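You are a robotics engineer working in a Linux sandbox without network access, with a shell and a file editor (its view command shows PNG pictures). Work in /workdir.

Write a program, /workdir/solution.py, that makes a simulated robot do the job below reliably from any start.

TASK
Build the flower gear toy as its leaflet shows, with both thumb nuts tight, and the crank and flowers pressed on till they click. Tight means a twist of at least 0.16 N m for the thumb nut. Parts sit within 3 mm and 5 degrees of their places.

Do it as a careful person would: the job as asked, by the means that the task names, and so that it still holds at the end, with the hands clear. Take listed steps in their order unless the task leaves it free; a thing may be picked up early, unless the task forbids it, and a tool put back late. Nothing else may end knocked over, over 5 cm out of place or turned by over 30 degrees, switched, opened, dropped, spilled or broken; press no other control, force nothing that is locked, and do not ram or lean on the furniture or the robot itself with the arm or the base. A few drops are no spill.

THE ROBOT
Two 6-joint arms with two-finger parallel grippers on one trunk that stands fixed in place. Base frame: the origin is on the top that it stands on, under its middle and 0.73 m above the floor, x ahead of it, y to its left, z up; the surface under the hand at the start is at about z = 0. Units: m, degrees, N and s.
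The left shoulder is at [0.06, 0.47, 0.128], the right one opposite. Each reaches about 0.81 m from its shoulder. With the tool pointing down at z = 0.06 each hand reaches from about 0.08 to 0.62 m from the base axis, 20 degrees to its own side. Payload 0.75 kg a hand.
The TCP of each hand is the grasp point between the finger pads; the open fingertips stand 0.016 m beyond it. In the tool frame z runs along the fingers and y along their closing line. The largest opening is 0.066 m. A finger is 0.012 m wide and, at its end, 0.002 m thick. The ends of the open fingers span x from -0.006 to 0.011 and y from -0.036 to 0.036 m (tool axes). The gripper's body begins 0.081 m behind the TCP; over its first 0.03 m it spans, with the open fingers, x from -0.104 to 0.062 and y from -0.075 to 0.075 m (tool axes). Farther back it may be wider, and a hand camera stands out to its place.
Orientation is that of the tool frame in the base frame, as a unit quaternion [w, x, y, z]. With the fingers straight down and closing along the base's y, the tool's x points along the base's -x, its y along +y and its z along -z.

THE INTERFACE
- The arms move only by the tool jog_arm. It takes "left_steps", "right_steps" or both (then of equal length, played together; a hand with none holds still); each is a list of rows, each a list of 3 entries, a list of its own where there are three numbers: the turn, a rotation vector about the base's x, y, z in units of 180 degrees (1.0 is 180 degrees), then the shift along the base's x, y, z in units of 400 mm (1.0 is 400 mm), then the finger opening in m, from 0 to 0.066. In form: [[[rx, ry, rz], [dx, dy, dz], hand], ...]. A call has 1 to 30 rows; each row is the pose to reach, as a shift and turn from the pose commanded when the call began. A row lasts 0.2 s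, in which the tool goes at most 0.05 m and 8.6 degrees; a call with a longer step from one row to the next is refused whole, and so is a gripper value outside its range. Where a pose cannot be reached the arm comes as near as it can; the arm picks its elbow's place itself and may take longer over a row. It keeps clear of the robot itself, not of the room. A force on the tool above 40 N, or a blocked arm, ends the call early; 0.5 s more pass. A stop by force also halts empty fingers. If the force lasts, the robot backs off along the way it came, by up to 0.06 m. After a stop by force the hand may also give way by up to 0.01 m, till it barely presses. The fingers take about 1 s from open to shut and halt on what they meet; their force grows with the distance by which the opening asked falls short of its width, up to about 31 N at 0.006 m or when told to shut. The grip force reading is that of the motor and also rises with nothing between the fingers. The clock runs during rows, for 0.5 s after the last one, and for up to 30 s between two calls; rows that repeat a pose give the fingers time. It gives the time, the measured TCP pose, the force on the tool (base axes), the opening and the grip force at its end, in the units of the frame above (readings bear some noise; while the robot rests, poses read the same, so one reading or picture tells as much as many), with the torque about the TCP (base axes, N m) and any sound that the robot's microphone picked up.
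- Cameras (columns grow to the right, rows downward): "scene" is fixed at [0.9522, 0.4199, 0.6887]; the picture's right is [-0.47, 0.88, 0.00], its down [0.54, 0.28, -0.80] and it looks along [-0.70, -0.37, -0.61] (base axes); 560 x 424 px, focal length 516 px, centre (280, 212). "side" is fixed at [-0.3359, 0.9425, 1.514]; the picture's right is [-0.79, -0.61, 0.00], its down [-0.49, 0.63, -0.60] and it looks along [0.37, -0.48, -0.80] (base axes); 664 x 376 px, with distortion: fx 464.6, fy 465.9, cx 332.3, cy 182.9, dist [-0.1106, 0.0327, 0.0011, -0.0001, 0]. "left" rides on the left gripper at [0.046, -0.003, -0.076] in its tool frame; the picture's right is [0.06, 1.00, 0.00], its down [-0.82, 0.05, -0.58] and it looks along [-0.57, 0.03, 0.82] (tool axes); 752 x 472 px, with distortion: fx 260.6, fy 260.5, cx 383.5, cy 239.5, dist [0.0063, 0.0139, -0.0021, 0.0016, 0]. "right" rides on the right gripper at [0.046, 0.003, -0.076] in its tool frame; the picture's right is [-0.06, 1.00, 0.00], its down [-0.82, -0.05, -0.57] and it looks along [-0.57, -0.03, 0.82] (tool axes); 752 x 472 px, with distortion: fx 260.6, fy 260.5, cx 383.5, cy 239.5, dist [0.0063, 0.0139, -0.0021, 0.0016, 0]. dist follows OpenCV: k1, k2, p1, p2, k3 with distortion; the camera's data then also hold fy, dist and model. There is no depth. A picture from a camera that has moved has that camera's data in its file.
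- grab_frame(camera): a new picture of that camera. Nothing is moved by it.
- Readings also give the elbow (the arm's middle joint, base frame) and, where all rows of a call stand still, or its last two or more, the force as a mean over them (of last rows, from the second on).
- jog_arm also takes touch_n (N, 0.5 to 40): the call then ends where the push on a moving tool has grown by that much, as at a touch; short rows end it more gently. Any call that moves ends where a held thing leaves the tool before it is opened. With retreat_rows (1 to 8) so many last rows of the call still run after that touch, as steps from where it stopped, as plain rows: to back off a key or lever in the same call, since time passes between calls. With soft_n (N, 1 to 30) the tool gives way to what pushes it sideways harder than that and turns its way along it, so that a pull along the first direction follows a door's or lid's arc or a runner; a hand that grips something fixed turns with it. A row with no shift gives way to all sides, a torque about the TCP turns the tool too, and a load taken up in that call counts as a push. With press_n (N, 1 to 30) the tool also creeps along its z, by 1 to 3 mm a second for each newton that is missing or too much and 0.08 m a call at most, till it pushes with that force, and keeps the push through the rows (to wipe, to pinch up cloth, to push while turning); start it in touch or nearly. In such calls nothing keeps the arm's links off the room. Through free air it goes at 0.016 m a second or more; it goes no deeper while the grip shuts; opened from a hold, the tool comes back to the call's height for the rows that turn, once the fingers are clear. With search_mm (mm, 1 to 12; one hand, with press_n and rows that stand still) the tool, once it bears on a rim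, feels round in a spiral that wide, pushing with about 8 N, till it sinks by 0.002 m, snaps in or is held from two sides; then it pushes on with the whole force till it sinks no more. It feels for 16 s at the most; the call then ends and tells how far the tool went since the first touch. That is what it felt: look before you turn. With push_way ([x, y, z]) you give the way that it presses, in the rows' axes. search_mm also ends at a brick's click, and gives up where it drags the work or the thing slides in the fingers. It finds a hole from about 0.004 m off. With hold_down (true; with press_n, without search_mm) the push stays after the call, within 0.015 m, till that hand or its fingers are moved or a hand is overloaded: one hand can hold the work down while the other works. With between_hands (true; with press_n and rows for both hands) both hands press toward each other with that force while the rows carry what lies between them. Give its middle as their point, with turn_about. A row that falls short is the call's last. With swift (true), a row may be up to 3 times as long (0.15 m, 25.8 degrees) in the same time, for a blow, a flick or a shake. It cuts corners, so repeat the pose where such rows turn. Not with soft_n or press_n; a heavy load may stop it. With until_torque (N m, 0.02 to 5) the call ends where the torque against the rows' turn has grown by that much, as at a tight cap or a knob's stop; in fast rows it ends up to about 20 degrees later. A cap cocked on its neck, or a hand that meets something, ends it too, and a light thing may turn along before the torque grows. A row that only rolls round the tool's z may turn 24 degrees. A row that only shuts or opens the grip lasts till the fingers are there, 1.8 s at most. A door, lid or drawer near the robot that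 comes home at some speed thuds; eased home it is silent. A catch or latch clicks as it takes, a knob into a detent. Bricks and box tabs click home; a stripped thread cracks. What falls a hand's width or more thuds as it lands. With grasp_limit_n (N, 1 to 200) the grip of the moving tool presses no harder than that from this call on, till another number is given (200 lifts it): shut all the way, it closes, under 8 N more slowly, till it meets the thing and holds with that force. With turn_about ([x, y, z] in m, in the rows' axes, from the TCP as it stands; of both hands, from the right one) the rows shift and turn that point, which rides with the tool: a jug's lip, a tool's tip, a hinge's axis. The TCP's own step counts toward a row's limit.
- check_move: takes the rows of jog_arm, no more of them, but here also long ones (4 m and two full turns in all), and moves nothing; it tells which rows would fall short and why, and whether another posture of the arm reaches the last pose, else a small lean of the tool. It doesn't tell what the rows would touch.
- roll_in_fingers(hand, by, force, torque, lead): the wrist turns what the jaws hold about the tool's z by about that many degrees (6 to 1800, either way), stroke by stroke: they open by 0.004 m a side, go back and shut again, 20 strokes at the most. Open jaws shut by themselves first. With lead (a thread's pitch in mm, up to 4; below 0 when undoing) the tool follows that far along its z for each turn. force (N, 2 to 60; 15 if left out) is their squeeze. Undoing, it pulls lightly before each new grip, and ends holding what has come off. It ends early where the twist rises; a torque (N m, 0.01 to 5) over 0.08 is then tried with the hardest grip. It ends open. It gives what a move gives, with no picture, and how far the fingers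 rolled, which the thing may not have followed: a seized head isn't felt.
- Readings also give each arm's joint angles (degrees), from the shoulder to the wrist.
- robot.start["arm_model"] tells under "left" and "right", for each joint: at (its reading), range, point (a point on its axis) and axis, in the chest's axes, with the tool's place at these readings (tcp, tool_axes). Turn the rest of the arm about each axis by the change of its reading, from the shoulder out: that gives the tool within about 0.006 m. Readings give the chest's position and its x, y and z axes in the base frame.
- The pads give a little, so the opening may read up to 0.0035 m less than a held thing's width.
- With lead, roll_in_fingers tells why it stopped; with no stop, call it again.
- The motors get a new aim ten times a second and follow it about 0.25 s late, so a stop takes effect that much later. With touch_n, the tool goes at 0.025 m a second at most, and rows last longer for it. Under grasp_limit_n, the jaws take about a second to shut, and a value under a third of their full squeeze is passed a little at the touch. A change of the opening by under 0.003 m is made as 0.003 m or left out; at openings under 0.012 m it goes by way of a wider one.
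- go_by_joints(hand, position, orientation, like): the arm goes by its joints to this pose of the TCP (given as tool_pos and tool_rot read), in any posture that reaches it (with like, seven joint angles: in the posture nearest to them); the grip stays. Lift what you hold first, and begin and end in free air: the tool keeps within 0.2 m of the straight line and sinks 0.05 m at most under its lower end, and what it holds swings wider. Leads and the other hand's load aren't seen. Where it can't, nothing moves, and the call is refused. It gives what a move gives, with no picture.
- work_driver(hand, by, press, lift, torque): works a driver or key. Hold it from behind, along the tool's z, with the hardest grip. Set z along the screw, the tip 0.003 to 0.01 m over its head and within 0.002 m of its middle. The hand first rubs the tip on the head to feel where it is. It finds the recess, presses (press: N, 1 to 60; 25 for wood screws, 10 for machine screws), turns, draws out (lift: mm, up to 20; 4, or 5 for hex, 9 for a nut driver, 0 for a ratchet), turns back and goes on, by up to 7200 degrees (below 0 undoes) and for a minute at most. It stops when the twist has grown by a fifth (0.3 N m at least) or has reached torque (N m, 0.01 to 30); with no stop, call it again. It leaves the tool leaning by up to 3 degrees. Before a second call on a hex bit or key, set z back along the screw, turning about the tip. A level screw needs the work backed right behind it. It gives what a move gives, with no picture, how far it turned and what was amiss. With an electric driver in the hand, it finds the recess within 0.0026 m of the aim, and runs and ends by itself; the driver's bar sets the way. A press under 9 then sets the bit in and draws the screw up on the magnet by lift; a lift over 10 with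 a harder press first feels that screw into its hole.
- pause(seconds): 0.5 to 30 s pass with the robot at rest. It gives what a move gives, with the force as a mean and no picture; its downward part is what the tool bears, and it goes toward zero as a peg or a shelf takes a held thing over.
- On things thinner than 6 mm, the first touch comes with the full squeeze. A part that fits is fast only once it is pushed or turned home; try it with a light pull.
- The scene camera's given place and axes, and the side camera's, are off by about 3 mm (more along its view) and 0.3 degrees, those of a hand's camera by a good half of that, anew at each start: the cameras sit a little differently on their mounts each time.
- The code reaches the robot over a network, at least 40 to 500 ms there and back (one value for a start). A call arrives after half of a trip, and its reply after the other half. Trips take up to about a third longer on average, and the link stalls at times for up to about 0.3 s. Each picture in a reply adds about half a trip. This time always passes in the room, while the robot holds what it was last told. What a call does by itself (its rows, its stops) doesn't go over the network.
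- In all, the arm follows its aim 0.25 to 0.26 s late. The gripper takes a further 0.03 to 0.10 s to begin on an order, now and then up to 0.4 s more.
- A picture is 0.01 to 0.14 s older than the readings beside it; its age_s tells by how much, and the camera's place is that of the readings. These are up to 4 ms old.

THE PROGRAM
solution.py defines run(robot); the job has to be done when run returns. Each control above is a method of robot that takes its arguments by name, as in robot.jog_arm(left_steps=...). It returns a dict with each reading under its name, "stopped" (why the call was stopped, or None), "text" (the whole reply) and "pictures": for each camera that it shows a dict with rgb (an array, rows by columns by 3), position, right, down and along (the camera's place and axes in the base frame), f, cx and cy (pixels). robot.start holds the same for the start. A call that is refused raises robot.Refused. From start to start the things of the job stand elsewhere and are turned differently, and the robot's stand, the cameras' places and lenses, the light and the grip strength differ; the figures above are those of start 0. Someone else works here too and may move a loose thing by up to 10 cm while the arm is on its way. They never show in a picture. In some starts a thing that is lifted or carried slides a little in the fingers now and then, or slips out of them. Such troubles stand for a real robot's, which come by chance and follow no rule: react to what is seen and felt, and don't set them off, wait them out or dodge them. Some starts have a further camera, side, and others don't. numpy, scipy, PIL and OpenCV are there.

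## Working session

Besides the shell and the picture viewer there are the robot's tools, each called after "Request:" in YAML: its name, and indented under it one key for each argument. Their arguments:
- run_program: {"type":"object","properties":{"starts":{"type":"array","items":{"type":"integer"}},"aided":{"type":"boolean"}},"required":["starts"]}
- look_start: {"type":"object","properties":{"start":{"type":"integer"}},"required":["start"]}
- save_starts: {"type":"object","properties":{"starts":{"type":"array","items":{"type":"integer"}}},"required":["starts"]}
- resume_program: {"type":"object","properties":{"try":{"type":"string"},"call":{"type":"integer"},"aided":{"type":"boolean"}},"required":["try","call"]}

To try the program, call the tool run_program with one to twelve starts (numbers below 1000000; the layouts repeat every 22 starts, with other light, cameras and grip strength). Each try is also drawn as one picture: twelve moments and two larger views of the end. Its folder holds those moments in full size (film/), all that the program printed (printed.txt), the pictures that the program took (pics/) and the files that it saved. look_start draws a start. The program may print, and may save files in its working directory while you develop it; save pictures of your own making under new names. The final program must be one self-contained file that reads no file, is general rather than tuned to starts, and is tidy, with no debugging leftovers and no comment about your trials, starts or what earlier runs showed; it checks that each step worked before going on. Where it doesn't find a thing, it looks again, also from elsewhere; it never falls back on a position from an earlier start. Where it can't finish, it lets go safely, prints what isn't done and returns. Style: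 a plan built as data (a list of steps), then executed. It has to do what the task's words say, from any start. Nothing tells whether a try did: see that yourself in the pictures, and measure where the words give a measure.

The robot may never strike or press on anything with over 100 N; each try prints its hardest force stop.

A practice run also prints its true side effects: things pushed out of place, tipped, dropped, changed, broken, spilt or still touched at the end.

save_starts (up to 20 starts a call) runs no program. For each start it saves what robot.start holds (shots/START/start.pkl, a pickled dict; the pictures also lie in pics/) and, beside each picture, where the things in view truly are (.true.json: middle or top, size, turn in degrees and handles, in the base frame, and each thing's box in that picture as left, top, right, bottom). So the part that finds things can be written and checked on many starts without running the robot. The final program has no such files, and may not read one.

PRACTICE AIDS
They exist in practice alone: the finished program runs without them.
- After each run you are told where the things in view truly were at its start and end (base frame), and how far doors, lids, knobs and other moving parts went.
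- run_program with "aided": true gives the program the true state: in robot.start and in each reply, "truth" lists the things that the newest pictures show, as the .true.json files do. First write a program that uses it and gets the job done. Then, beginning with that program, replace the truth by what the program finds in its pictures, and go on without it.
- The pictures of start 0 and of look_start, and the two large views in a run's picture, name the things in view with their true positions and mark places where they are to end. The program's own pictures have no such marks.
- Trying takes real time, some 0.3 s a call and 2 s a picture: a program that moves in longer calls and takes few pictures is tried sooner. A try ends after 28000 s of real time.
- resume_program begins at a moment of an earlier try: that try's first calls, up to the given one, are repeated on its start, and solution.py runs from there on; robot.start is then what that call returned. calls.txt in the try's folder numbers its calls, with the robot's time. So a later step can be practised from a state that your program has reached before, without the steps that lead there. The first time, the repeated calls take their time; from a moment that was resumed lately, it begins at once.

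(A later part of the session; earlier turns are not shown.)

Request:
run_program:
  starts: [57,58,59,60,61,62,63,64,65,46,77,92]
  aided: true

```text
start 57: the program ran to its end; ended at 1255 s after 689 calls; force stops 0; side effects: none; picture: runs/034_start57/film.png
truly, at the start (base frame, m): gear toy base middle [0.288, -0.033, 0.027], turned -94.0 degrees; steel axle middle [0.223, 0.364, 0.022], turned -89.0 degrees; green hub gear middle [0.296, 0.24, 0.034], turned -89.0 degrees; steel axle middle [0.224, 0.324, 0.022], turned -89.0 degrees; red hub gear middle [0.302, 0.341, 0.034], turned 48.0 degrees; steel axle middle [0.225, 0.284, 0.022], turned -89.0 degrees; yellow hub gear middle [0.307, 0.171, 0.034], turned -89.0 degrees; steel axle middle [0.226, 0.244, 0.022], turned -89.0 degrees; blue hub gear middle [0.382, 0.213, 0.034], turned -38.0 degrees; steel axle middle [0.227, 0.204, 0.022], turned -89.0 degrees; pink hub gear middle [0.385, 0.288, 0.034], turned -21.0 degrees; bridge strip middle [0.4, -0.045, 0.018], turned -89.0 degrees; gift sign middle [0.235, -0.4, 0.026], turned -90.0 degrees; green crank middle [0.243, -0.502, 0.008], turned -18.0 degrees; red flower middle [0.416, -0.535, 0.017], turned 69.0 degrees; yellow flower middle [0.433, -0.264, 0.015], turned -105.0 degrees
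truly, at the end (base frame, m): gear toy base middle [0.277, -0.026, 0.027], turned -93.0 degrees; steel axle middle [0.293, 0.067, 0.027], turned -82.0 degrees; green hub gear middle [0.294, 0.067, 0.041], turned -56.0 degrees; steel axle middle [0.291, 0.016, 0.027], turned -58.0 degrees; red hub gear middle [0.29, 0.016, 0.041], turned 51.0 degrees; steel axle middle [0.288, -0.033, 0.027], turned -59.0 degrees; yellow hub gear middle [0.288, -0.033, 0.041], turned -48.0 degrees; steel axle middle [0.286, -0.079, 0.027], turned -82.0 degrees; blue hub gear middle [0.286, -0.078, 0.041], turned -32.0 degrees; steel axle middle [0.284, -0.121, 0.027], turned -108.0 degrees; pink hub gear middle [0.285, -0.121, 0.041], turned -145.0 degrees; bridge strip middle [0.288, -0.027, 0.041], turned -93.0 degrees; gift sign middle [0.233, -0.024, 0.031], turned -93.0 degrees; green crank middle [0.295, 0.061, 0.068], turned -75.0 degrees; red flower middle [0.29, 0.016, 0.06], turned -138.0 degrees; yellow flower middle [0.288, -0.033, 0.06], turned 27.0 degrees
fit gear red: the red gear is not where it was
fit nut left: the left arm was stopped: stopped in row 7 (left hand): the held thing left the tool; the commanded pose is now the measured one
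fit cap yellow flower: the yellow flower is not where it was

start 58: the program ran to its end; ended at 1547 s after 758 calls; force stops 0; side effects: none; picture: runs/034_start58/film.png
truly, at the start (base frame, m): gear toy base middle [0.275, -0.022, 0.027], turned -89.0 degrees; steel axle middle [0.225, 0.37, 0.022], turned -90.0 degrees; green hub gear middle [0.287, 0.193, 0.034], turned -138.0 degrees; steel axle middle [0.225, 0.33, 0.022], turned -90.0 degrees; red hub gear middle [0.416, 0.378, 0.034], turned -39.0 degrees; yellow hub gear middle [0.314, 0.327, 0.034], turned -84.0 degrees; blue hub gear middle [0.411, 0.185, 0.034], turned 178.0 degrees; pink hub gear middle [0.309, 0.454, 0.011], turned -30.0 degrees; bridge strip middle [0.398, -0.027, 0.018], turned -93.0 degrees; gift sign middle [0.238, -0.408, 0.026], turned -89.0 degrees; green crank middle [0.387, -0.46, 0.025], turned 111.0 degrees; red flower middle [0.317, -0.401, 0.028], turned -129.0 degrees; yellow flower middle [0.387, -0.335, 0.028], turned 64.0 degrees; blue flower middle [0.331, -0.319, 0.028], turned -172.0 degrees; pink flower middle [0.242, -0.344, 0.028], turned 173.0 degrees; thumb nut middle [0.173, -0.108, 0.007], turned -78.0 degrees
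truly, at the end (base frame, m): gear toy base middle [0.268, -0.024, 0.027], turned -87.0 degrees; green hub gear middle [0.276, 0.071, 0.041], turned -101.0 degrees; red hub gear middle [0.278, 0.019, 0.041], turned -51.0 degrees; yellow hub gear middle [0.28, -0.029, 0.041], turned -43.0 degrees; blue hub gear middle [0.282, -0.075, 0.041], turned 173.0 degrees; pink hub gear middle [0.284, -0.117, 0.041], turned -176.0 degrees; bridge strip middle [0.28, -0.024, 0.041], turned -87.0 degrees; gift sign middle [0.224, -0.026, 0.031], turned -87.0 degrees; green crank middle [0.273, 0.076, 0.068], turned 112.0 degrees; red flower middle [0.278, 0.019, 0.06], turned -102.0 degrees; yellow flower middle [0.28, -0.029, 0.06], turned 78.0 degrees; blue flower middle [0.282, -0.075, 0.06], turned -161.0 degrees; pink flower middle [0.284, -0.117, 0.06], turned 168.0 degrees; thumb nut middle [0.273, 0.117, 0.051], turned -177.0 degrees; thumb nut middle [0.287, -0.163, 0.051], turned 13.0 degrees; flower board middle [0.31, -0.348, 0.012], turned -90.0 degrees
fit nut left: the left arm was stopped: stopped in row 5 (left hand): the held thing left the tool; the commanded pose is now the measured one
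fit sign: the sign is not right in its place

start 59: the program ran to its end; ended at 1293 s after 708 calls; force stops 0; side effects: none; picture: runs/034_start59/film.png
truly, at the start (base frame, m): gear toy base middle [0.275, 0.029, 0.027], turned -90.0 degrees; green hub gear middle [0.279, 0.454, 0.034], turned -108.0 degrees; red hub gear middle [0.376, 0.439, 0.034], turned 103.0 degrees; yellow hub gear middle [0.303, 0.291, 0.034], turned -108.0 degrees; blue hub gear middle [0.387, 0.265, 0.034], turned -37.0 degrees; pink hub gear middle [0.389, 0.34, 0.034], turned -20.0 degrees; bridge strip middle [0.394, 0.041, 0.018], turned -93.0 degrees; gift sign middle [0.235, -0.35, 0.026], turned -90.0 degrees; green crank middle [0.29, -0.16, 0.017], turned -13.0 degrees; red flower middle [0.318, -0.388, 0.028], turned 66.0 degrees; yellow flower middle [0.269, -0.3, 0.028], turned 12.0 degrees; blue flower middle [0.344, -0.313, 0.028], turned 0.0 degrees; pink flower middle [0.129, -0.3, 0.011], turned 87.0 degrees; thumb nut middle [0.178, -0.165, 0.007], turned 137.0 degrees; thumb nut middle [0.406, -0.3, 0.024], turned 3.0 degrees; bridge rest middle [0.394, 0.041, 0.007], turned -93.0 degrees
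truly, at the end (base frame, m): gear toy base middle [0.264, 0.019, 0.027], turned -92.0 degrees; green hub gear middle [0.28, 0.112, 0.041], turned -131.0 degrees; red hub gear middle [0.278, 0.061, 0.041], turned 87.0 degrees; yellow hub gear middle [0.275, 0.013, 0.041], turned -76.0 degrees; blue hub gear middle [0.274, -0.034, 0.041], turned -32.0 degrees; pink hub gear middle [0.273, -0.076, 0.041], turned -35.0 degrees; bridge strip middle [0.277, 0.019, 0.041], turned -92.0 degrees; gift sign middle [0.235, -0.35, 0.026], turned -90.0 degrees; green crank middle [0.29, -0.16, 0.017], turned -13.0 degrees; red flower middle [0.278, 0.061, 0.06], turned 89.0 degrees; yellow flower middle [0.275, 0.013, 0.06], turned 13.0 degrees; blue flower middle [0.274, -0.034, 0.06], turned -46.0 degrees; pink flower middle [0.273, -0.076, 0.06], turned -91.0 degrees; thumb nut middle [0.281, 0.159, 0.051], turned 156.0 degrees; thumb nut middle [0.271, -0.122, 0.051], turned 142.0 degrees; gear board middle [0.313, 0.338, 0.009], turned -88.0 degrees
fit cap crank: the crank cannot be grasped
fit cap crank: the crank cannot be grasped
fit cap crank: the crank cannot be grasped
fit cap crank: the crank cannot be grasped
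fit cap crank: the crank cannot be grasped
fit cap crank: the crank cannot be grasped
fit cap crank: the crank cannot be grasped
GAVE UP at 18 fit_cap ['crank', 'green']

start 60: the program ran to its end; ended at 1304 s after 727 calls; force stops 0; side effects: none; picture: runs/034_start60/film.png
truly, at the start (base frame, m): gear toy base middle [0.276, -0.011, 0.027], turned -87.0 degrees; steel axle middle [0.207, 0.37, 0.022], turned -86.0 degrees; green hub gear middle [0.286, 0.25, 0.034], turned -86.0 degrees; steel axle middle [0.21, 0.33, 0.022], turned -86.0 degrees; red hub gear middle [0.374, 0.36, 0.034], turned 179.0 degrees; steel axle middle [0.213, 0.29, 0.022], turned -86.0 degrees; yellow hub gear middle [0.279, 0.34, 0.034], turned -52.0 degrees; steel axle middle [0.216, 0.25, 0.022], turned -86.0 degrees; blue hub gear middle [0.373, 0.227, 0.034], turned -35.0 degrees; steel axle middle [0.219, 0.21, 0.022], turned -86.0 degrees; pink hub gear middle [0.244, 0.408, 0.034], turned -4.0 degrees; bridge strip middle [0.396, -0.006, 0.018], turned -89.0 degrees; gift sign middle [0.235, -0.4, 0.026], turned -90.0 degrees; green crank middle [0.267, -0.431, 0.025], turned -102.0 degrees; red flower middle [0.378, -0.33, 0.028], turned -96.0 degrees; yellow flower middle [0.366, -0.243, 0.028], turned -81.0 degrees
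truly, at the end (base frame, m): gear toy base middle [0.262, -0.018, 0.027], turned -89.0 degrees; green hub gear middle [0.272, 0.076, 0.041], turned -52.0 degrees; red hub gear middle [0.273, 0.025, 0.041], turned -177.0 degrees; yellow hub gear middle [0.274, -0.024, 0.041], turned -50.0 degrees; blue hub gear middle [0.274, -0.069, 0.041], turned -24.0 degrees; pink hub gear middle [0.275, -0.112, 0.041], turned 63.0 degrees; bridge strip middle [0.274, -0.018, 0.041], turned -89.0 degrees; gift sign middle [0.181, -0.016, 0.002], turned -86.0 degrees; green crank middle [0.271, 0.082, 0.068], turned 103.0 degrees; red flower middle [0.273, 0.025, 0.06], turned -103.0 degrees; yellow flower middle [0.274, -0.024, 0.06], turned -89.0 degrees; blue flower middle [0.274, -0.069, 0.06], turned 31.0 degrees; pink flower middle [0.275, -0.112, 0.06], turned 142.0 degrees; thumb nut middle [0.271, 0.123, 0.051], turned 149.0 degrees; thumb nut middle [0.276, -0.158, 0.051], turned 81.0 degrees; flower board middle [0.31, -0.34, 0.012], turned -90.0 degrees
fit sign: the sign is not right in its place
fit sign: the sign went beside its place
fit sign: the sign went beside its place
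fit sign: the sign went beside its place
fit sign: the sign went beside its place
fit sign: the sign went beside its place
fit sign: the sign went beside its place
GAVE UP at 19 fit_sign []

start 61: the program ran to its end; ended at 1233 s after 696 calls; force stops 0; side effects: none; picture: runs/034_start61/film.png
truly, at the start (base frame, m): gear toy base middle [0.289, -0.018, 0.027], turned -91.0 degrees; green hub gear middle [0.295, 0.245, 0.034], turned -90.0 degrees; red hub gear middle [0.389, 0.398, 0.034], turned -75.0 degrees; yellow hub gear middle [0.281, 0.399, 0.034], turned -113.0 degrees; blue hub gear middle [0.397, 0.2, 0.034], turned 108.0 degrees; pink hub gear middle [0.385, 0.29, 0.034], turned -22.0 degrees; bridge strip middle [0.392, -0.012, 0.018], turned -89.0 degrees; gift sign middle [0.235, -0.4, 0.026], turned -90.0 degrees; green crank middle [0.334, -0.21, 0.017], turned -18.0 degrees; red flower middle [0.346, -0.389, 0.028], turned -71.0 degrees; yellow flower middle [0.418, -0.255, 0.028], turned -176.0 degrees; blue flower middle [0.327, -0.322, 0.028], turned -74.0 degrees; pink flower middle [0.476, -0.349, 0.011], turned 19.0 degrees; thumb nut middle [0.21, -0.269, 0.024], turned 70.0 degrees; thumb nut middle [0.328, -0.451, 0.024], turned -167.0 degrees; gear toy leaflet middle [0.545, 0.066, 0.133], turned -90.0 degrees
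truly, at the end (base frame, m): gear toy base middle [0.276, -0.021, 0.027], turned -91.0 degrees; green hub gear middle [0.29, 0.073, 0.041], turned -52.0 degrees; red hub gear middle [0.288, 0.021, 0.041], turned -92.0 degrees; yellow hub gear middle [0.287, -0.028, 0.041], turned -107.0 degrees; blue hub gear middle [0.286, -0.073, 0.041], turned 107.0 degrees; pink hub gear middle [0.285, -0.116, 0.041], turned -32.0 degrees; bridge strip middle [0.287, -0.021, 0.041], turned -91.0 degrees; gift sign middle [0.235, -0.4, 0.026], turned -90.0 degrees; green crank middle [0.334, -0.21, 0.017], turned -17.0 degrees; red flower middle [0.288, 0.021, 0.06], turned -45.0 degrees; yellow flower middle [0.287, -0.028, 0.06], turned -166.0 degrees; blue flower middle [0.286, -0.073, 0.06], turned -108.0 degrees; pink flower middle [0.285, -0.116, 0.06], turned 28.0 degrees; thumb nut middle [0.291, 0.119, 0.051], turned -115.0 degrees; thumb nut middle [0.284, -0.161, 0.051], turned -13.0 degrees; flower board middle [0.31, -0.34, 0.012], turned -90.0 degrees
fit gear yellow: the yellow gear is not where it was
fit cap crank: the crank cannot be grasped
fit cap crank: the crank cannot be grasped
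fit cap crank: the crank cannot be grasped
fit cap crank: the crank cannot be grasped
fit cap crank: the crank cannot be grasped
fit cap crank: the crank cannot be grasped
fit cap crank: the crank cannot be grasped
GAVE UP at 18 fit_cap ['crank', 'green']

start 62: the program ran to its end; ended at 141 s after 91 calls; force stops 0; side effects: none; picture: runs/034_start62/film.png
truly, at the start (base frame, m): gear toy base middle [0.275, -0.012, 0.027], turned -92.0 degrees; green hub gear middle [0.288, 0.223, 0.034], turned 176.0 degrees; red hub gear middle [0.418, 0.364, 0.034], turned 86.0 degrees; yellow hub gear middle [0.281, 0.335, 0.034], turned 7.0 degrees; blue hub gear middle [0.38, 0.215, 0.034], turned -39.0 degrees; pink hub gear middle [0.385, 0.29, 0.034], turned -22.0 degrees; bridge strip middle [0.401, -0.042, 0.018], turned -84.0 degrees; gift sign middle [0.23, -0.417, 0.026], turned -90.0 degrees; green crank middle [0.408, -0.293, 0.025], turned -22.0 degrees; red flower middle [0.18, -0.392, 0.016], turned -93.0 degrees; yellow flower middle [0.323, -0.273, 0.028], turned 93.0 degrees; blue flower middle [0.274, -0.373, 0.028], turned 30.0 degrees; pink flower middle [0.352, -0.219, 0.017], turned -176.0 degrees; thumb nut middle [0.237, -0.223, 0.013], turned 0.0 degrees; thumb nut middle [0.179, -0.362, 0.013], turned 81.0 degrees; flower board middle [0.305, -0.357, 0.012], turned -90.0 degrees
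truly, at the end (base frame, m): gear toy base middle [0.275, -0.012, 0.027], turned -92.0 degrees; steel axle middle [0.225, 0.37, 0.022], turned -90.0 degrees; green hub gear middle [0.288, 0.223, 0.034], turned 176.0 degrees; steel axle middle [0.225, 0.33, 0.022], turned -90.0 degrees; red hub gear middle [0.418, 0.364, 0.034], turned 86.0 degrees; steel axle middle [0.225, 0.29, 0.022], turned -90.0 degrees; yellow hub gear middle [0.281, 0.335, 0.034], turned 7.0 degrees; blue hub gear middle [0.38, 0.215, 0.034], turned -39.0 degrees; pink hub gear middle [0.385, 0.29, 0.034], turned -22.0 degrees; bridge strip middle [0.401, -0.042, 0.018], turned -84.0 degrees; gift sign middle [0.23, -0.417, 0.026], turned -90.0 degrees; green crank middle [0.408, -0.293, 0.025], turned -22.0 degrees; red flower middle [0.18, -0.392, 0.016], turned -93.0 degrees; yellow flower middle [0.323, -0.273, 0.028], turned 93.0 degrees; blue flower middle [0.274, -0.373, 0.028], turned 30.0 degrees; pink flower middle [0.352, -0.219, 0.017], turned -176.0 degrees
survey table: there is no free way to a place
survey table: there is no free way to a place
survey table: there is no free way to a place
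survey table: there is no free way to a place
survey table: there is no free way to a place
survey table: there is no free way to a place
survey table: there is no free way to a place
GAVE UP at 0 survey_table []
withdraw: there is no free way to a place
withdraw: there is no free way to a place
withdraw: there is no free way to a place

start 63: the program ran to its end; ended at 1103 s after 663 calls; force stops 0; side effects: none; picture: runs/034_start63/film.png
truly, at the start (base frame, m): gear toy base middle [0.289, -0.024, 0.027], turned -92.0 degrees; steel axle middle [0.225, 0.37, 0.022], turned -90.0 degrees; green hub gear middle [0.293, 0.181, 0.034], turned -91.0 degrees; steel axle middle [0.225, 0.33, 0.022], turned -90.0 degrees; red hub gear middle [0.431, 0.394, 0.03], turned -12.0 degrees; steel axle middle [0.225, 0.29, 0.022], turned -90.0 degrees; yellow hub gear middle [0.295, 0.335, 0.034], turned -56.0 degrees; steel axle middle [0.225, 0.25, 0.022], turned -90.0 degrees; blue hub gear middle [0.38, 0.215, 0.034], turned -39.0 degrees; steel axle middle [0.225, 0.21, 0.022], turned -90.0 degrees; pink hub gear middle [0.385, 0.29, 0.034], turned -22.0 degrees; bridge strip middle [0.399, -0.036, 0.018], turned -90.0 degrees; gift sign middle [0.24, -0.402, 0.026], turned -90.0 degrees; green crank middle [0.395, -0.359, 0.025], turned -126.0 degrees; red flower middle [0.266, -0.341, 0.028], turned 99.0 degrees; yellow flower middle [0.394, -0.251, 0.028], turned -86.0 degrees
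truly, at the end (base frame, m): gear toy base middle [0.291, -0.04, 0.027], turned -89.0 degrees; steel axle middle [0.3, 0.055, 0.027], turned -78.0 degrees; green hub gear middle [0.3, 0.055, 0.041], turned -50.0 degrees; steel axle middle [0.301, 0.004, 0.027], turned -60.0 degrees; red hub gear middle [0.301, 0.004, 0.041], turned -70.0 degrees; steel axle middle [0.302, -0.045, 0.027], turned -55.0 degrees; yellow hub gear middle [0.302, -0.045, 0.041], turned -42.0 degrees; steel axle middle [0.304, -0.09, 0.027], turned -74.0 degrees; blue hub gear middle [0.304, -0.09, 0.041], turned -28.0 degrees; steel axle middle [0.305, -0.133, 0.027], turned -53.0 degrees; pink hub gear middle [0.305, -0.133, 0.041], turned -35.0 degrees; bridge strip middle [0.302, -0.04, 0.041], turned -89.0 degrees; gift sign middle [0.24, -0.402, 0.026], turned -90.0 degrees; green crank middle [0.395, -0.359, 0.025], turned -126.0 degrees; red flower middle [0.266, -0.341, 0.028], turned 99.0 degrees; yellow flower middle [0.394, -0.251, 0.028], turned -86.0 degrees
fit gear red: the left arm was stopped: stopped in row 5 (left hand): the held thing left the tool; the commanded pose is now the measured one
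fit nut right: the right nut did not stay on its stud
fit nut right: the right nut was not found
fit nut right: the right nut was not found
fit nut right: the right nut did not stay on its stud
fit nut right: the right nut was not found
fit nut right: the right nut was not found
fit nut right: the right nut was not found
GAVE UP at 12 fit_nut ['right']

start 64: the program ran to its end; ended at 1369 s after 775 calls; force stops 0; side effects: none; picture: runs/034_start64/film.png
truly, at the start (base frame, m): gear toy base middle [0.284, -0.02, 0.027], turned -87.0 degrees; steel axle middle [0.19, 0.366, 0.022], turned -89.0 degrees; green hub gear middle [0.244, 0.406, 0.034], turned 177.0 degrees; steel axle middle [0.191, 0.326, 0.022], turned -89.0 degrees; red hub gear middle [0.345, 0.365, 0.034], turned -72.0 degrees; steel axle middle [0.192, 0.286, 0.022], turned -89.0 degrees; yellow hub gear middle [0.242, 0.314, 0.034], turned -31.0 degrees; steel axle middle [0.193, 0.246, 0.022], turned -89.0 degrees; blue hub gear middle [0.349, 0.215, 0.034], turned -38.0 degrees; pink hub gear middle [0.352, 0.29, 0.034], turned -21.0 degrees; bridge strip middle [0.394, -0.019, 0.018], turned -91.0 degrees; gift sign middle [0.235, -0.4, 0.026], turned -90.0 degrees; green crank middle [0.321, -0.496, 0.008], turned -92.0 degrees; red flower middle [0.268, -0.408, 0.028], turned 87.0 degrees; yellow flower middle [0.455, -0.179, 0.011], turned -129.0 degrees; blue flower middle [0.281, -0.335, 0.028], turned -18.0 degrees
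truly, at the end (base frame, m): gear toy base middle [0.272, -0.007, 0.027], turned -85.0 degrees; steel axle middle [0.275, 0.088, 0.027], turned -51.0 degrees; green hub gear middle [0.275, 0.088, 0.041], turned -173.0 degrees; steel axle middle [0.28, 0.037, 0.027], turned -27.0 degrees; red hub gear middle [0.28, 0.036, 0.041], turned -67.0 degrees; steel axle middle [0.284, -0.012, 0.027], turned -50.0 degrees; yellow hub gear middle [0.284, -0.012, 0.041], turned 21.0 degrees; steel axle middle [0.289, -0.057, 0.027], turned -75.0 degrees; blue hub gear middle [0.289, -0.057, 0.041], turned -25.0 degrees; pink hub gear middle [0.293, -0.1, 0.041], turned -29.0 degrees; bridge strip middle [0.284, -0.007, 0.041], turned -85.0 degrees; gift sign middle [0.231, -0.012, 0.045], turned -81.0 degrees; green crank middle [0.273, 0.094, 0.068], turned 108.0 degrees; red flower middle [0.28, 0.036, 0.06], turned 81.0 degrees; yellow flower middle [0.284, -0.012, 0.06], turned 65.0 degrees; blue flower middle [0.289, -0.057, 0.06], turned -40.0 degrees
fit gear yellow: the yellow gear is not where it was
fit sign: the sign went beside its place
fit sign: the sign is not right in its place
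fit sign: the sign went beside its place
fit sign: the sign went beside its place
fit sign: the sign went beside its place
fit sign: the sign went beside its place
fit sign: the sign went beside its place
GAVE UP at 19 fit_sign []

start 65: the program ran to its end; ended at 1268 s after 629 calls; force stops 0; side effects: none; picture: runs/034_start65/film.png
truly, at the start (base frame, m): gear toy base middle [0.28, -0.025, 0.027], turned -90.0 degrees; green hub gear middle [0.286, 0.182, 0.034], turned -17.0 degrees; red hub gear middle [0.371, 0.405, 0.034], turned -170.0 degrees; yellow hub gear middle [0.296, 0.3, 0.034], turned -111.0 degrees; blue hub gear middle [0.385, 0.222, 0.034], turned -36.0 degrees; pink hub gear middle [0.386, 0.297, 0.034], turned -19.0 degrees; bridge strip middle [0.393, -0.029, 0.018], turned -94.0 degrees; gift sign middle [0.235, -0.4, 0.026], turned -90.0 degrees; green crank middle [0.38, -0.414, 0.025], turned 118.0 degrees; red flower middle [0.291, -0.269, 0.028], turned 18.0 degrees; yellow flower middle [0.41, -0.286, 0.028], turned 160.0 degrees; blue flower middle [0.355, -0.353, 0.028], turned 53.0 degrees; pink flower middle [0.211, -0.477, 0.013], turned 62.0 degrees; thumb nut middle [0.183, -0.171, 0.007], turned 66.0 degrees; thumb nut middle [0.408, -0.473, 0.013], turned -173.0 degrees; bridge rest middle [0.393, -0.029, 0.007], turned -94.0 degrees
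truly, at the end (base frame, m): gear toy base middle [0.271, -0.027, 0.027], turned -88.0 degrees; green hub gear middle [0.28, 0.068, 0.041], turned 28.0 degrees; red hub gear middle [0.282, 0.016, 0.041], turned -178.0 degrees; yellow hub gear middle [0.283, -0.033, 0.041], turned -45.0 degrees; blue hub gear middle [0.284, -0.078, 0.041], turned -27.0 degrees; pink hub gear middle [0.286, -0.12, 0.041], turned -37.0 degrees; bridge strip middle [0.283, -0.027, 0.041], turned -88.0 degrees; gift sign middle [0.228, -0.028, 0.031], turned -88.0 degrees; green crank middle [0.279, 0.074, 0.068], turned 105.0 degrees; red flower middle [0.282, 0.016, 0.06], turned 17.0 degrees; yellow flower middle [0.283, -0.033, 0.06], turned 137.0 degrees; blue flower middle [0.284, -0.078, 0.06], turned 77.0 degrees; pink flower middle [0.286, -0.12, 0.06], turned 167.0 degrees; thumb nut middle [0.28, 0.114, 0.051], turned -124.0 degrees; thumb nut middle [0.287, -0.167, 0.051], turned -10.0 degrees; flower board middle [0.309, -0.341, 0.012], turned -91.0 degrees
fit gear yellow: the yellow gear is not where it was

start 46: the program ran to its end; ended at 1360 s after 690 calls; force stops 0; side effects: none; picture: runs/034_start46/film.png
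truly, at the start (base frame, m): gear toy base middle [0.28, -0.025, 0.027], turned -90.0 degrees; steel axle middle [0.206, 0.361, 0.022], turned -85.0 degrees; green hub gear middle [0.287, 0.243, 0.034], turned -85.0 degrees; steel axle middle [0.21, 0.321, 0.022], turned -85.0 degrees; red hub gear middle [0.39, 0.393, 0.034], turned 67.0 degrees; steel axle middle [0.213, 0.281, 0.022], turned -85.0 degrees; yellow hub gear middle [0.28, 0.356, 0.034], turned -51.0 degrees; steel axle middle [0.217, 0.242, 0.022], turned -85.0 degrees; blue hub gear middle [0.371, 0.193, 0.034], turned 33.0 degrees; steel axle middle [0.22, 0.202, 0.022], turned -85.0 degrees; pink hub gear middle [0.373, 0.295, 0.034], turned -17.0 degrees; bridge strip middle [0.4, -0.025, 0.018], turned -90.0 degrees; gift sign middle [0.235, -0.4, 0.026], turned -90.0 degrees; green crank middle [0.38, -0.179, 0.008], turned -98.0 degrees; red flower middle [0.391, -0.356, 0.028], turned -135.0 degrees; yellow flower middle [0.303, -0.438, 0.028], turned -135.0 degrees
truly, at the end (base frame, m): gear toy base middle [0.276, -0.03, 0.027], turned -93.0 degrees; green hub gear middle [0.293, 0.063, 0.041], turned -54.0 degrees; red hub gear middle [0.29, 0.012, 0.041], turned 68.0 degrees; yellow hub gear middle [0.287, -0.037, 0.041], turned -47.0 degrees; blue hub gear middle [0.284, -0.083, 0.041], turned 26.0 degrees; pink hub gear middle [0.281, -0.125, 0.041], turned -38.0 degrees; bridge strip middle [0.287, -0.03, 0.041], turned -93.0 degrees; gift sign middle [0.231, -0.028, 0.031], turned -93.0 degrees; green crank middle [0.294, 0.057, 0.068], turned -78.0 degrees; red flower middle [0.29, 0.012, 0.06], turned -168.0 degrees; yellow flower middle [0.287, -0.037, 0.06], turned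 -108.0 degrees; blue flower middle [0.284, -0.083, 0.06], turned 12.0 degrees; pink flower middle [0.281, -0.125, 0.06], turned -78.0 degrees; thumb nut middle [0.296, 0.109, 0.051], turned 24.0 degrees; thumb nut middle [0.279, -0.171, 0.051], turned 71.0 degrees; gear board middle [0.297, 0.289, 0.009], turned -85.0 degrees
fit gear pink: the pink gear does not go into its place
fit nut left: the left nut did not stay on its stud

start 77: the program ran to its end; ended at 1107 s after 599 calls; force stops 0; side effects: none; picture: runs/034_start77/film.png
truly, at the start (base frame, m): gear toy base middle [0.281, -0.026, 0.027], turned -87.0 degrees; steel axle middle [0.238, 0.369, 0.022], turned -94.0 degrees; green hub gear middle [0.298, 0.191, 0.034], turned 177.0 degrees; steel axle middle [0.235, 0.329, 0.022], turned -94.0 degrees; red hub gear middle [0.392, 0.354, 0.034], turned -77.0 degrees; steel axle middle [0.232, 0.289, 0.022], turned -94.0 degrees; yellow hub gear middle [0.286, 0.362, 0.034], turned -102.0 degrees; steel axle middle [0.23, 0.249, 0.022], turned -94.0 degrees; blue hub gear middle [0.382, 0.204, 0.034], turned -43.0 degrees; steel axle middle [0.227, 0.21, 0.022], turned -94.0 degrees; pink hub gear middle [0.392, 0.279, 0.034], turned -26.0 degrees; bridge strip middle [0.401, -0.044, 0.018], turned -94.0 degrees; gift sign middle [0.223, -0.405, 0.026], turned -87.0 degrees; green crank middle [0.325, -0.362, 0.025], turned -60.0 degrees; red flower middle [0.275, -0.355, 0.028], turned -84.0 degrees; yellow flower middle [0.406, -0.438, 0.028], turned -22.0 degrees
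truly, at the end (base frame, m): gear toy base middle [0.276, -0.028, 0.027], turned -88.0 degrees; green hub gear middle [0.285, 0.066, 0.041], turned -151.0 degrees; red hub gear middle [0.286, 0.015, 0.041], turned -71.0 degrees; yellow hub gear middle [0.288, -0.034, 0.041], turned -72.0 degrees; blue hub gear middle [0.29, -0.079, 0.041], turned -68.0 degrees; steel axle middle [0.291, -0.122, 0.027], turned -99.0 degrees; pink hub gear middle [0.291, -0.122, 0.041], turned -38.0 degrees; bridge strip middle [0.287, -0.028, 0.041], turned -88.0 degrees; gift sign middle [0.232, -0.029, 0.031], turned -88.0 degrees; green crank middle [0.283, 0.073, 0.068], turned 104.0 degrees; red flower middle [0.286, 0.015, 0.06], turned -103.0 degrees; yellow flower middle [0.288, -0.034, 0.06], turned 17.0 degrees; blue flower middle [0.29, -0.079, 0.06], turned -102.0 degrees; pink flower middle [0.291, -0.122, 0.06], turned -73.0 degrees; thumb nut middle [0.283, 0.113, 0.051], turned 27.0 degrees; thumb nut middle [0.293, -0.167, 0.051], turned 168.0 degrees
fit gear blue: the blue gear is not where it was

start 92: the program ran to its end; ended at 743 s after 543 calls; force stops 0; side effects: none; picture: runs/034_start92/film.png
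truly, at the start (base frame, m): gear toy base middle [0.28, -0.025, 0.027], turned -90.0 degrees; green hub gear middle [0.284, 0.193, 0.034], turned -45.0 degrees; red hub gear middle [0.379, 0.354, 0.034], turned -70.0 degrees; steel axle middle [0.228, 0.272, 0.022], turned -87.0 degrees; yellow hub gear middle [0.277, 0.353, 0.034], turned -143.0 degrees; steel axle middle [0.229, 0.232, 0.022], turned -87.0 degrees; blue hub gear middle [0.403, 0.179, 0.034], turned 98.0 degrees; steel axle middle [0.231, 0.192, 0.022], turned -87.0 degrees; pink hub gear middle [0.387, 0.279, 0.034], turned -19.0 degrees; bridge strip middle [0.403, -0.043, 0.018], turned -90.0 degrees; gift sign middle [0.235, -0.4, 0.026], turned -90.0 degrees; green crank middle [0.289, -0.449, 0.025], turned -10.0 degrees; red flower middle [0.368, -0.238, 0.028], turned 2.0 degrees; yellow flower middle [0.373, -0.515, 0.011], turned -119.0 degrees; blue flower middle [0.187, -0.42, 0.015], turned -67.0 degrees; pink flower middle [0.433, -0.292, 0.015], turned 21.0 degrees
truly, at the end (base frame, m): gear toy base middle [0.28, -0.025, 0.027], turned -90.0 degrees; green hub gear middle [0.292, 0.069, 0.041], turned -26.0 degrees; red hub gear middle [0.292, 0.018, 0.041], turned -72.0 degrees; steel axle middle [0.292, -0.031, 0.027], turned -49.0 degrees; yellow hub gear middle [0.292, -0.031, 0.041], turned -106.0 degrees; steel axle middle [0.292, -0.076, 0.027], turned -77.0 degrees; blue hub gear middle [0.292, -0.076, 0.041], turned 110.0 degrees; steel axle middle [0.292, -0.12, 0.027], turned -78.0 degrees; pink hub gear middle [0.292, -0.12, 0.041], turned -37.0 degrees; bridge strip middle [0.402, -0.044, 0.018], turned -91.0 degrees; gift sign middle [0.235, -0.4, 0.026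], turned -90.0 degrees; green crank middle [0.289, -0.449, 0.025], turned -10.0 degrees; red flower middle [0.368, -0.238, 0.028], turned 2.0 degrees; yellow flower middle [0.373, -0.515, 0.011], turned -119.0 degrees; blue flower middle [0.187, -0.42, 0.015], turned -67.0 degrees; pink flower middle [0.433, -0.292, 0.015], turned 21.0 degrees
fit strip: the right arm was stopped: stopped in row 7 (right hand): the held thing left the tool; the commanded pose is now the measured one
fit strip: the strip was not found
fit strip: the strip was not found
fit strip: the strip was not found
fit strip: the strip was not found
fit strip: the strip was not found
fit strip: the strip was not found
GAVE UP at 11 fit_strip []
```

```bash
cd /workdir/runs; for s in 60 64 58; do echo "== $s"; sed -n '/STEP 19/,$p' 034_start$s/log.txt | grep -v "  look" | cut -c1-190 | head -48; done
```

```text
== 60
STEP 19 fit_sign [] call 594 t 1065.4 real 1541 cpu 42
  plan 5.7 1 legs, checks 2
 leg right hold 4.0 from [ 234.47 -402.13    5.  ] tilt0 yaw89 to [219.2  -17.25  10.  ] tilt0 yaw90 (17.0, 12.0)
  base again {'base': True, 'flower board': True}
  before 0.76 [ 0.48  0.15 -0.23 -0.82 -0.88 -0.62]
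  grasp [ 1.38 -0.58  2.35 -0.23 -0.    0.05] width 2.6 4.0
  peck [-0.  0.] [ 1.07  0.27  6.1   0.49 -0.2   0.25] [-1.2, -1.9, 11.3]
  peck [-0.  0.] [ 1.67 -0.13  6.13  0.48 -0.31  0.16] [0.0, -1.6, 18.0]
  peck [-0.  0.] [ 1.17 -1.2   6.08  0.33 -0.28 -0.03] [-3.4, -9.5, 12.6]
  peck [-0.3  0. ] [ 0.04 -3.35 -1.81 -0.46 -0.05  0.13] [-1.1, -4.3, 2.2]
  upright [ 0.82 -5.17 10.46  0.16 -0.15  0.08] [-3.4, -9.2, -0.7]
  down [ 0.85 -4.74 -0.79  0.07 -0.12  0.14] [-1.2, -1.8, 11.0]
  seated 0.70 [ 0.31 -0.87 -3.73 -0.29 -0.09  0.02]
  inspected 0.71 [ 2.67 -1.69 -6.04 -1.57  1.28 -1.  ]
TROUBLE fit_sign () call 624 the sign is not right in its place 
  plan 5.5 1 legs, checks 2
 leg right hold 4.0 from [222.13 -14.48   3.96] tilt2 yaw89 to [219.38 -16.98  10.  ] tilt0 yaw90 (17.0, 12.0)
  before 0.25 [-0.2  -0.5  -0.08  0.62 -1.67 -3.22]
  grasp [ 2.42 -1.13  0.64  0.09 -0.29 -0.08] width 2.6 4.0
  peck [-0. -0.] [ 1.44 -1.1   2.24  0.34  0.06 -0.02] [-1.9, -5.4, 9.3]
  upright [ 3.55 -5.83  9.66  0.1  -0.17 -0.  ] [-4.4, -9.4, 0.1]
  down [ 4.73 -2.15  8.44  1.22 -0.38 -0.17] [-2.8, -6.1, 19.1]
TROUBLE fit_sign () call 656 the sign went beside its place 
  peck [-0. -0.] [ 1.54 -2.22  1.45  0.18 -0.16 -0.1 ] [-0.6, -3.5, 7.7]
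  upright [ 4.   -6.69  9.59  0.14 -0.02  0.01] [-3.1, -9.9, -0.8]
  down [ 5.76 -2.96  8.34  1.29 -0.46 -0.02] [-5.1, -11.5, 18.3]
TROUBLE fit_sign () call 668 the sign went beside its place 
  peck [-0. -0.] [ 0.98 -2.61  1.21  0.09  0.02  0.37] [-1.8, -3.7, 6.3]
  upright [ 3.93 -5.36 11.16  0.17 -0.15 -0.01] [-3.4, -9.6, 1.3]
  down [ 5.53 -2.46  8.38  1.09 -0.51 -0.04] [-1.7, -5.2, 20.0]
TROUBLE fit_sign () call 680 the sign went beside its place 
  peck [-0. -0.] [ 0.12 -2.18 -1.34 -0.15  0.21 -0.  ] [-1.9, -3.1, 1.5]
  upright [ 2.21 -5.66  9.41  0.25 -0.08 -0.21] [-3.4, -10.3, -1.2]
  down [ 4.44 -0.84  8.27  1.27 -0.57  0.11] [-2.1, -2.0, 19.4]
  down [ 5.4   0.94  8.22  1.06 -0.52  0.23] [-2.1, -5.5, 16.5]
TROUBLE fit_sign () call 693 the sign went beside its place 
  peck [-0. -0.] [ 2.05 -2.25  1.46  0.29 -0.14 -0.31] [-0.6, -4.5, 8.9]
  upright [ 4.61 -5.91 10.61  0.04 -0.2  -0.12] [-4.0, -9.6, -0.2]
  down [ 5.68 -3.16  8.2   1.09 -0.39 -0.06] [-1.9, -6.2, 18.3]
TROUBLE fit_sign () call 705 the sign went beside its place 
  peck [-0. -0.] [-0.01 -2.13 -2.07 -0.22  0.18  0.34] [-0.6, -2.3, 2.3]
  upright [ 2.65 -6.7   9.32  0.08 -0.19 -0.29] [-3.3, -9.5, -0.2]
  down [ 4.84 -1.6   8.39  1.35 -0.49  0.23] [-1.8, -6.2, 16.4]
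TROUBLE fit_sign () call 717 the sign went beside its place 
GAVE UP
  laid at -3.801131264775826 [0.0, 1.4, 3.3]
  lies 0.27 [ 0.14  0.71  0.03 -0.63  0.32 -5.69]
END call 727 real 1900 cpu 47 MB 200
== 64
STEP 19 fit_sign [] call 641 t 1117.7 real 1616 cpu 43
  plan 5.8 1 legs, checks 2
 leg right hold 4.0 from [ 232.   -400.04    5.  ] tilt0 yaw89 to [230.68  -5.6   10.  ] tilt0 yaw94 (17.0, 12.0)
  before 0.75 [ 0.07  0.82 -1.02  0.02 -0.02 -0.02]
  grasp [ 2.22  0.91  1.07 -0.17 -0.03 -0.13] width 2.9 4.0
  peck [-0. -0.] [-0.01 -3.41 -2.29 -0.41  0.   -0.06] [-0.7, -3.0, 2.3]
  upright [-0.27 -3.89 13.95  0.43 -0.21  0.18] [-3.2, -8.3, 2.6]
  down [ 0.6   0.15 13.69  1.5  -0.7   0.11] [-3.0, -8.8, 19.5]
  down [ 1.96  3.17 13.76  1.44 -0.45 -0.04] [-4.7, -9.3, 18.7]
  down [ 2.16  5.29 13.66  1.4  -0.57  0.15] [-1.3, -0.9, 26.9]
TROUBLE fit_sign () call 657 the sign went beside its place 
  peck [-0. -0.] [-0.4  -2.52  1.02 -0.11  0.26  0.12] [-3.2, -9.0, 6.4]
  upright [-1.8  -2.39 12.52  0.74 -0.25  0.51] [-3.0, -4.7, -0.8]
  down [-0.82 -1.77  1.87  0.33 -0.36  0.23] [-1.6, -5.6, 11.1]
  seated 0.66 [ 0.35 -0.9  -2.71 -0.55 -0.12  0.03]
  inspected 0.66 [ 3.73  0.41 -4.29  4.81 -1.74  2.87]
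TROUBLE fit_sign () call 678 the sign is not right in its place 
  base again {'base': True, 'flower board': True}
  plan 5.6 1 legs, checks 2
 leg left hold 4.0 from [232.75  -7.7    5.71] tilt5 yaw-82 to [228.82  -8.37  10.  ] tilt0 yaw-84 (17.0, 12.0)
  base again {'base': True, 'flower board': True}
  before 0.29 [ 0.09  1.23  0.06  1.42 -1.24  2.05]
  grasp [ 0.74 -0.08 -0.86 -0.11 -0.13  0.22] width 2.9 4.0
  peck [-0. -0.] [-0.43  2.11 -0.61  0.71  0.29  0.21] [-4.9, 14.0, 1.2]
  upright [-0.66 -4.21 11.03  0.   -0.01 -0.11] [5.7, -17.1, -0.1]
  down [-0.14 -6.16  5.71 -0.95 -0.25 -0.29] [-3.8, 9.0, 11.3]
TROUBLE fit_sign () call 710 the sign went beside its place 
  peck [-0. -0.] [0.84 1.45 0.38 0.49 0.01 0.  ] [0.7, -2.3, 4.0]
  upright [ 1.35 -3.92 10.   -0.06  0.08 -0.12] [7.0, -17.0, -0.9]
  down [ 2.12 -5.01  5.61 -0.75 -0.45  0.07] [-3.9, 8.7, 12.5]
TROUBLE fit_sign () call 722 the sign went beside its place 
  peck [-0. -0.] [-0.51  3.15 -0.4   0.75  0.28  0.09] [-4.2, 11.7, 2.7]
  upright [ 0.39 -3.84 10.76  0.09 -0.04 -0.27] [6.2, -16.9, -0.6]
  down [ 1.02 -4.38  5.7  -0.66 -0.22  0.13] [-3.9, 11.3, 11.6]
  down [ 1.23 -5.57  5.59 -0.87 -0.13  0.12] [-1.2, 2.1, 14.3]
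TROUBLE fit_sign () call 735 the sign went beside its place 
  peck [-0. -0.] [-0.62  2.22 -0.57  0.74  0.2  -0.24] [-2.6, 7.2, 4.3]
  upright [ 0.52 -3.56 10.31  0.06  0.2   0.02] [6.4, -17.0, -0.6]
  down [ 1.28 -3.89  5.36 -0.53 -0.4  -0.02] [-2.6, 12.2, 11.3]
  down [ 1.27 -3.97  5.33 -0.66 -0.04 -0.04] [-2.1, 3.1, 12.6]
  down [ 1.45 -4.81  5.51 -0.6  -0.32  0.15] [-4.5, 10.7, 10.9]
TROUBLE fit_sign () call 750 the sign went beside its place 
  peck [-0. -0.] [ 0.85  0.71 -0.23  0.46 -0.01 -0.16] [0.6, -1.6, 3.6]
  upright [ 1.2  -3.55  9.97  0.08 -0.05 -0.09] [6.0, -17.2, -2.3]
  down [ 1.78 -4.42  5.65 -0.75 -0.28 -0.21] [-1.7, 4.5, 12.4]
  down [ 1.65 -4.56  5.65 -0.57 -0.07  0.1 ] [0.2, -1.7, 13.6]
  down [ 2.15 -5.07  5.28 -0.63 -0.32 -0.03] [-1.1, 3.8, 13.6]
TROUBLE fit_sign () call 765 the sign went beside its place 
== 58
STEP 19 fit_sign [] call 675 t 1377.6 real 1916 cpu 43
  plan 5.8 1 legs, checks 2
 leg right hold 4.0 from [ 238.33 -410.77    5.  ] tilt0 yaw90 to [227.18 -25.9   10.  ] tilt0 yaw92 (17.0, 12.0)
  before 0.63 [ 1.19 -0.35 -0.02 -0.99 -1.7  -0.54]
  grasp [ 0.81  2.41  2.68 -0.14  0.3  -0.28] width 2.8 4.0
  peck [-0. -0.] [-1.17  0.88  5.22 -0.23 -0.11  0.05] [-2.0, -2.0, 12.8]
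  peck [-0. -0.] [-0.78  0.17  5.18 -0.09 -0.14  0.1 ] [0.1, -1.4, 15.6]
  peck [0.3  0.01] [-0.35 -0.38  4.89 -0.09 -0.14  0.14] [-1.2, -5.0, 15.9]
  peck [0.6  0.02] [-0.45 -0.44  4.85 -0.21 -0.28  0.15] [-1.3, -1.5, 15.0]
  peck [0.6  0.02] [ 0.01 -1.63  0.61 -0.4  -0.09  0.32] [-1.8, -3.4, 6.5]
  upright [-0.87 -2.91 11.98  0.25 -0.42  0.13] [-2.9, -7.8, 2.1]
  down [-0.62  2.64  9.32  1.2  -0.8   0.17] [-0.7, 1.3, 19.7]
  down [-0.62  2.34  8.64  0.2  -0.39  0.13] [-6.0, -16.8, 19.1]
  down [-0.4   2.65  8.82  0.6  -0.58  0.06] [-1.4, -5.6, 22.1]
  down [-0.2   2.26  8.45  0.25 -0.29  0.03] [-0.9, -4.0, 26.8]
  seated 0.47 [ 1.53 -0.6   1.08 -0.63 -2.05 -1.28]
  inspected 0.76 [ -0.24  -3.35   7.06 -14.66   0.18  -0.75]
TROUBLE fit_sign () call 713 the sign is not right in its place 
found flower board True [ 310.71 -351.75   -1.58]
  plan 5.8 1 legs, checks 2
 leg left hold 4.0 from [226.31 -31.37  17.06] tilt14 yaw-88 to [226.5  -28.36  10.  ] tilt0 yaw-87 (17.0, 12.0)
  before 0.82 [ 0.53 -0.5  -0.68  0.31 -0.39  0.79]
  grasp [-0.75  1.2  -0.85 -0.22 -0.39 -0.02] width 2.8 4.0
  peck [-0. -0.] [-1.31  1.03  2.19  0.22  0.16  0.  ] [1.5, -3.4, 3.5]
  upright [-0.31 -0.04  7.86  1.36  0.32  0.12] [5.2, -17.3, -0.5]
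  down [-0.97  0.17 -0.49 -0.16  0.06 -0.21] [-2.0, 8.2, 2.4]
  seated 0.84 [-0.1  -0.59 -1.22 -0.92 -0.11 -0.16]
  inspected 0.78 [-0.8   0.23 -1.02 -0.04  1.11 -0.25]
END call 758 real 2172 cpu 46 MB 201
```

```bash
cd /workdir/runs; echo == 62; grep -v "  look" 034_start62/log.txt | cut -c1-200 | head -30; echo == 92; sed -n '/STEP 11/,$p' 034_start92/log.txt | cut -c1-200 | head -24
```

```text
== 62
STEP 0 survey_table [] call 0 t 0.0 real 0 cpu 0
found base True [277.41 -11.54  -1.6 ]
found strip True [403.05 -41.64  -1.46]
found gear board True [314.42 292.27  -1.57]
found flower board True [ 308.74 -354.18   -1.57]
spot [410. 378.  20.] 0.71 red gear (array([421.65, 366.97,  33.89]), 0)
   >> 62 jog_arm right hand out of reach, approached as far as the arm can: row 5 (row 5: the arm would meet the robot's body; short by 0.0 m and 3.0 degrees)
   >> 65 jog_arm right hand out of reach, approached as far as the arm can: row 12 (row 12: the arm would meet the robot's body; short by 0.022 m and 0.0 degrees)
spot [ 190. -394.   10.] 0.55 red flower (array([ 185.3 , -389.68,   16.1 ]), 91)
spot [386. 290.  30.] 0.59 pink gear (array([388.63, 292.82,  34.11]), 0)
spot [ 358. -218.   20.] 0.63 pink flower (array([ 356.59, -216.92,   16.97]), 90)
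spot [286. 226.  20.] 0.71 green gear (array([291.75, 225.73,  34.19]), 0)
spot [ 410. -278.   30.] 0.56 crank (array([ 412.51, -289.36,   25.45]), 91)
spot [370. 222.  30.] 0.71 blue gear (array([383.74, 217.84,  34.05]), 0)
spot [ 274. -370.   30.] 0.64 blue flower (array([ 278.8 , -369.99,   27.46]), 2)
spot [286. 334.  30.] 0.66 yellow gear (array([284.6 , 337.83,  34.06]), 0)
spot [ 322. -274.   30.] 0.72 yellow flower (array([ 327.  , -269.97,   27.31]), 2)
   >> 70 jog_arm right hand out of reach, approached as far as the arm can: row 2 (row 2: joint 6 at its end (1 is at the shoulder); short by 0.009 m and 6.0 degrees)
TROUBLE survey_table () call 71 there is no free way to a place 
   >> 73 jog_arm right hand out of reach, approached as far as the arm can: row 1 (row 1: joint 6 at its end (1 is at the shoulder); short by 0.002 m and 7.0 degrees)
TROUBLE survey_table () call 73 there is no free way to a place 
TROUBLE survey_table () call 75 there is no free way to a place 
TROUBLE survey_table () call 77 there is no free way to a place 
TROUBLE survey_table () call 79 there is no free way to a place 
TROUBLE survey_table () call 81 there is no free way to a place 
TROUBLE survey_table () call 83 there is no free way to a place 
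GAVE UP
TROUBLE withdraw there is no free way to a place Traceback (most recent call last):
  File "solution.py", line 2087, in withdraw
    self.park(hand)
== 92
STEP 11 fit_strip [] call 225 t 386.0 real 534 cpu 26
  plan 5.9 1 legs, checks 2
 leg right hold 30.0 from [403.27 -44.84  14.  ] tilt0 yaw89 to [292.35 -27.62  37.  ] tilt0 yaw90 (43.0, 38.0)
  look 73 {'gear b': False, 'base': True, 'strip': True} 6.4
  before 0.91 [ 0.01  0.02 -0.05  0.05 -0.08 -0.  ]
  grasp [-0.02  0.71 -1.66 -0.24  0.11 -0.02] width 29.2 30.0
   >> 231 jog_arm stopped in row 7 (right hand): the held thing left the tool; the commanded pose is now the measured one
TROUBLE fit_strip () call 232 the right arm was stopped: stopped in row 7 (right hand): the held thing left the tool; the commanded pose is now the measured one 
  look 74 {'base': True, 'flower': True, 'gear b': True} 1.1
  look 75 {'base': True, 'flower': True} 0.6
  look 76 {'base': True, 'flower': True} 2.5
  look 77 {'base': True, 'flower': True, 'gear b': True} 8.2
  look 78 {'base': True, 'flower': True} 2.1
  look 79 {'base': True, 'flower': True} 1.9
  look 80 {'base': True, 'flower': True} 4.7
  look 81 {'base': True, 'flower': True} 3.9
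  look 82 {'base': True, 'flower': True, 'gear b': True} 0.5
  look 83 {'base': True, 'flower': True} 0.5
  look 84 {'base': True, 'flower': True} 1.7
  look 85 {'base': True, 'flower': True, 'gear b': True} 6.8
  look 86 {'base': True, 'flower': True} 1.5
  look 87 {'base': True, 'flower': True} 1.8
  look 88 {'base': True, 'flower': True} 1.5
  look 89 {'base': True, 'flower': True} 3.7
```

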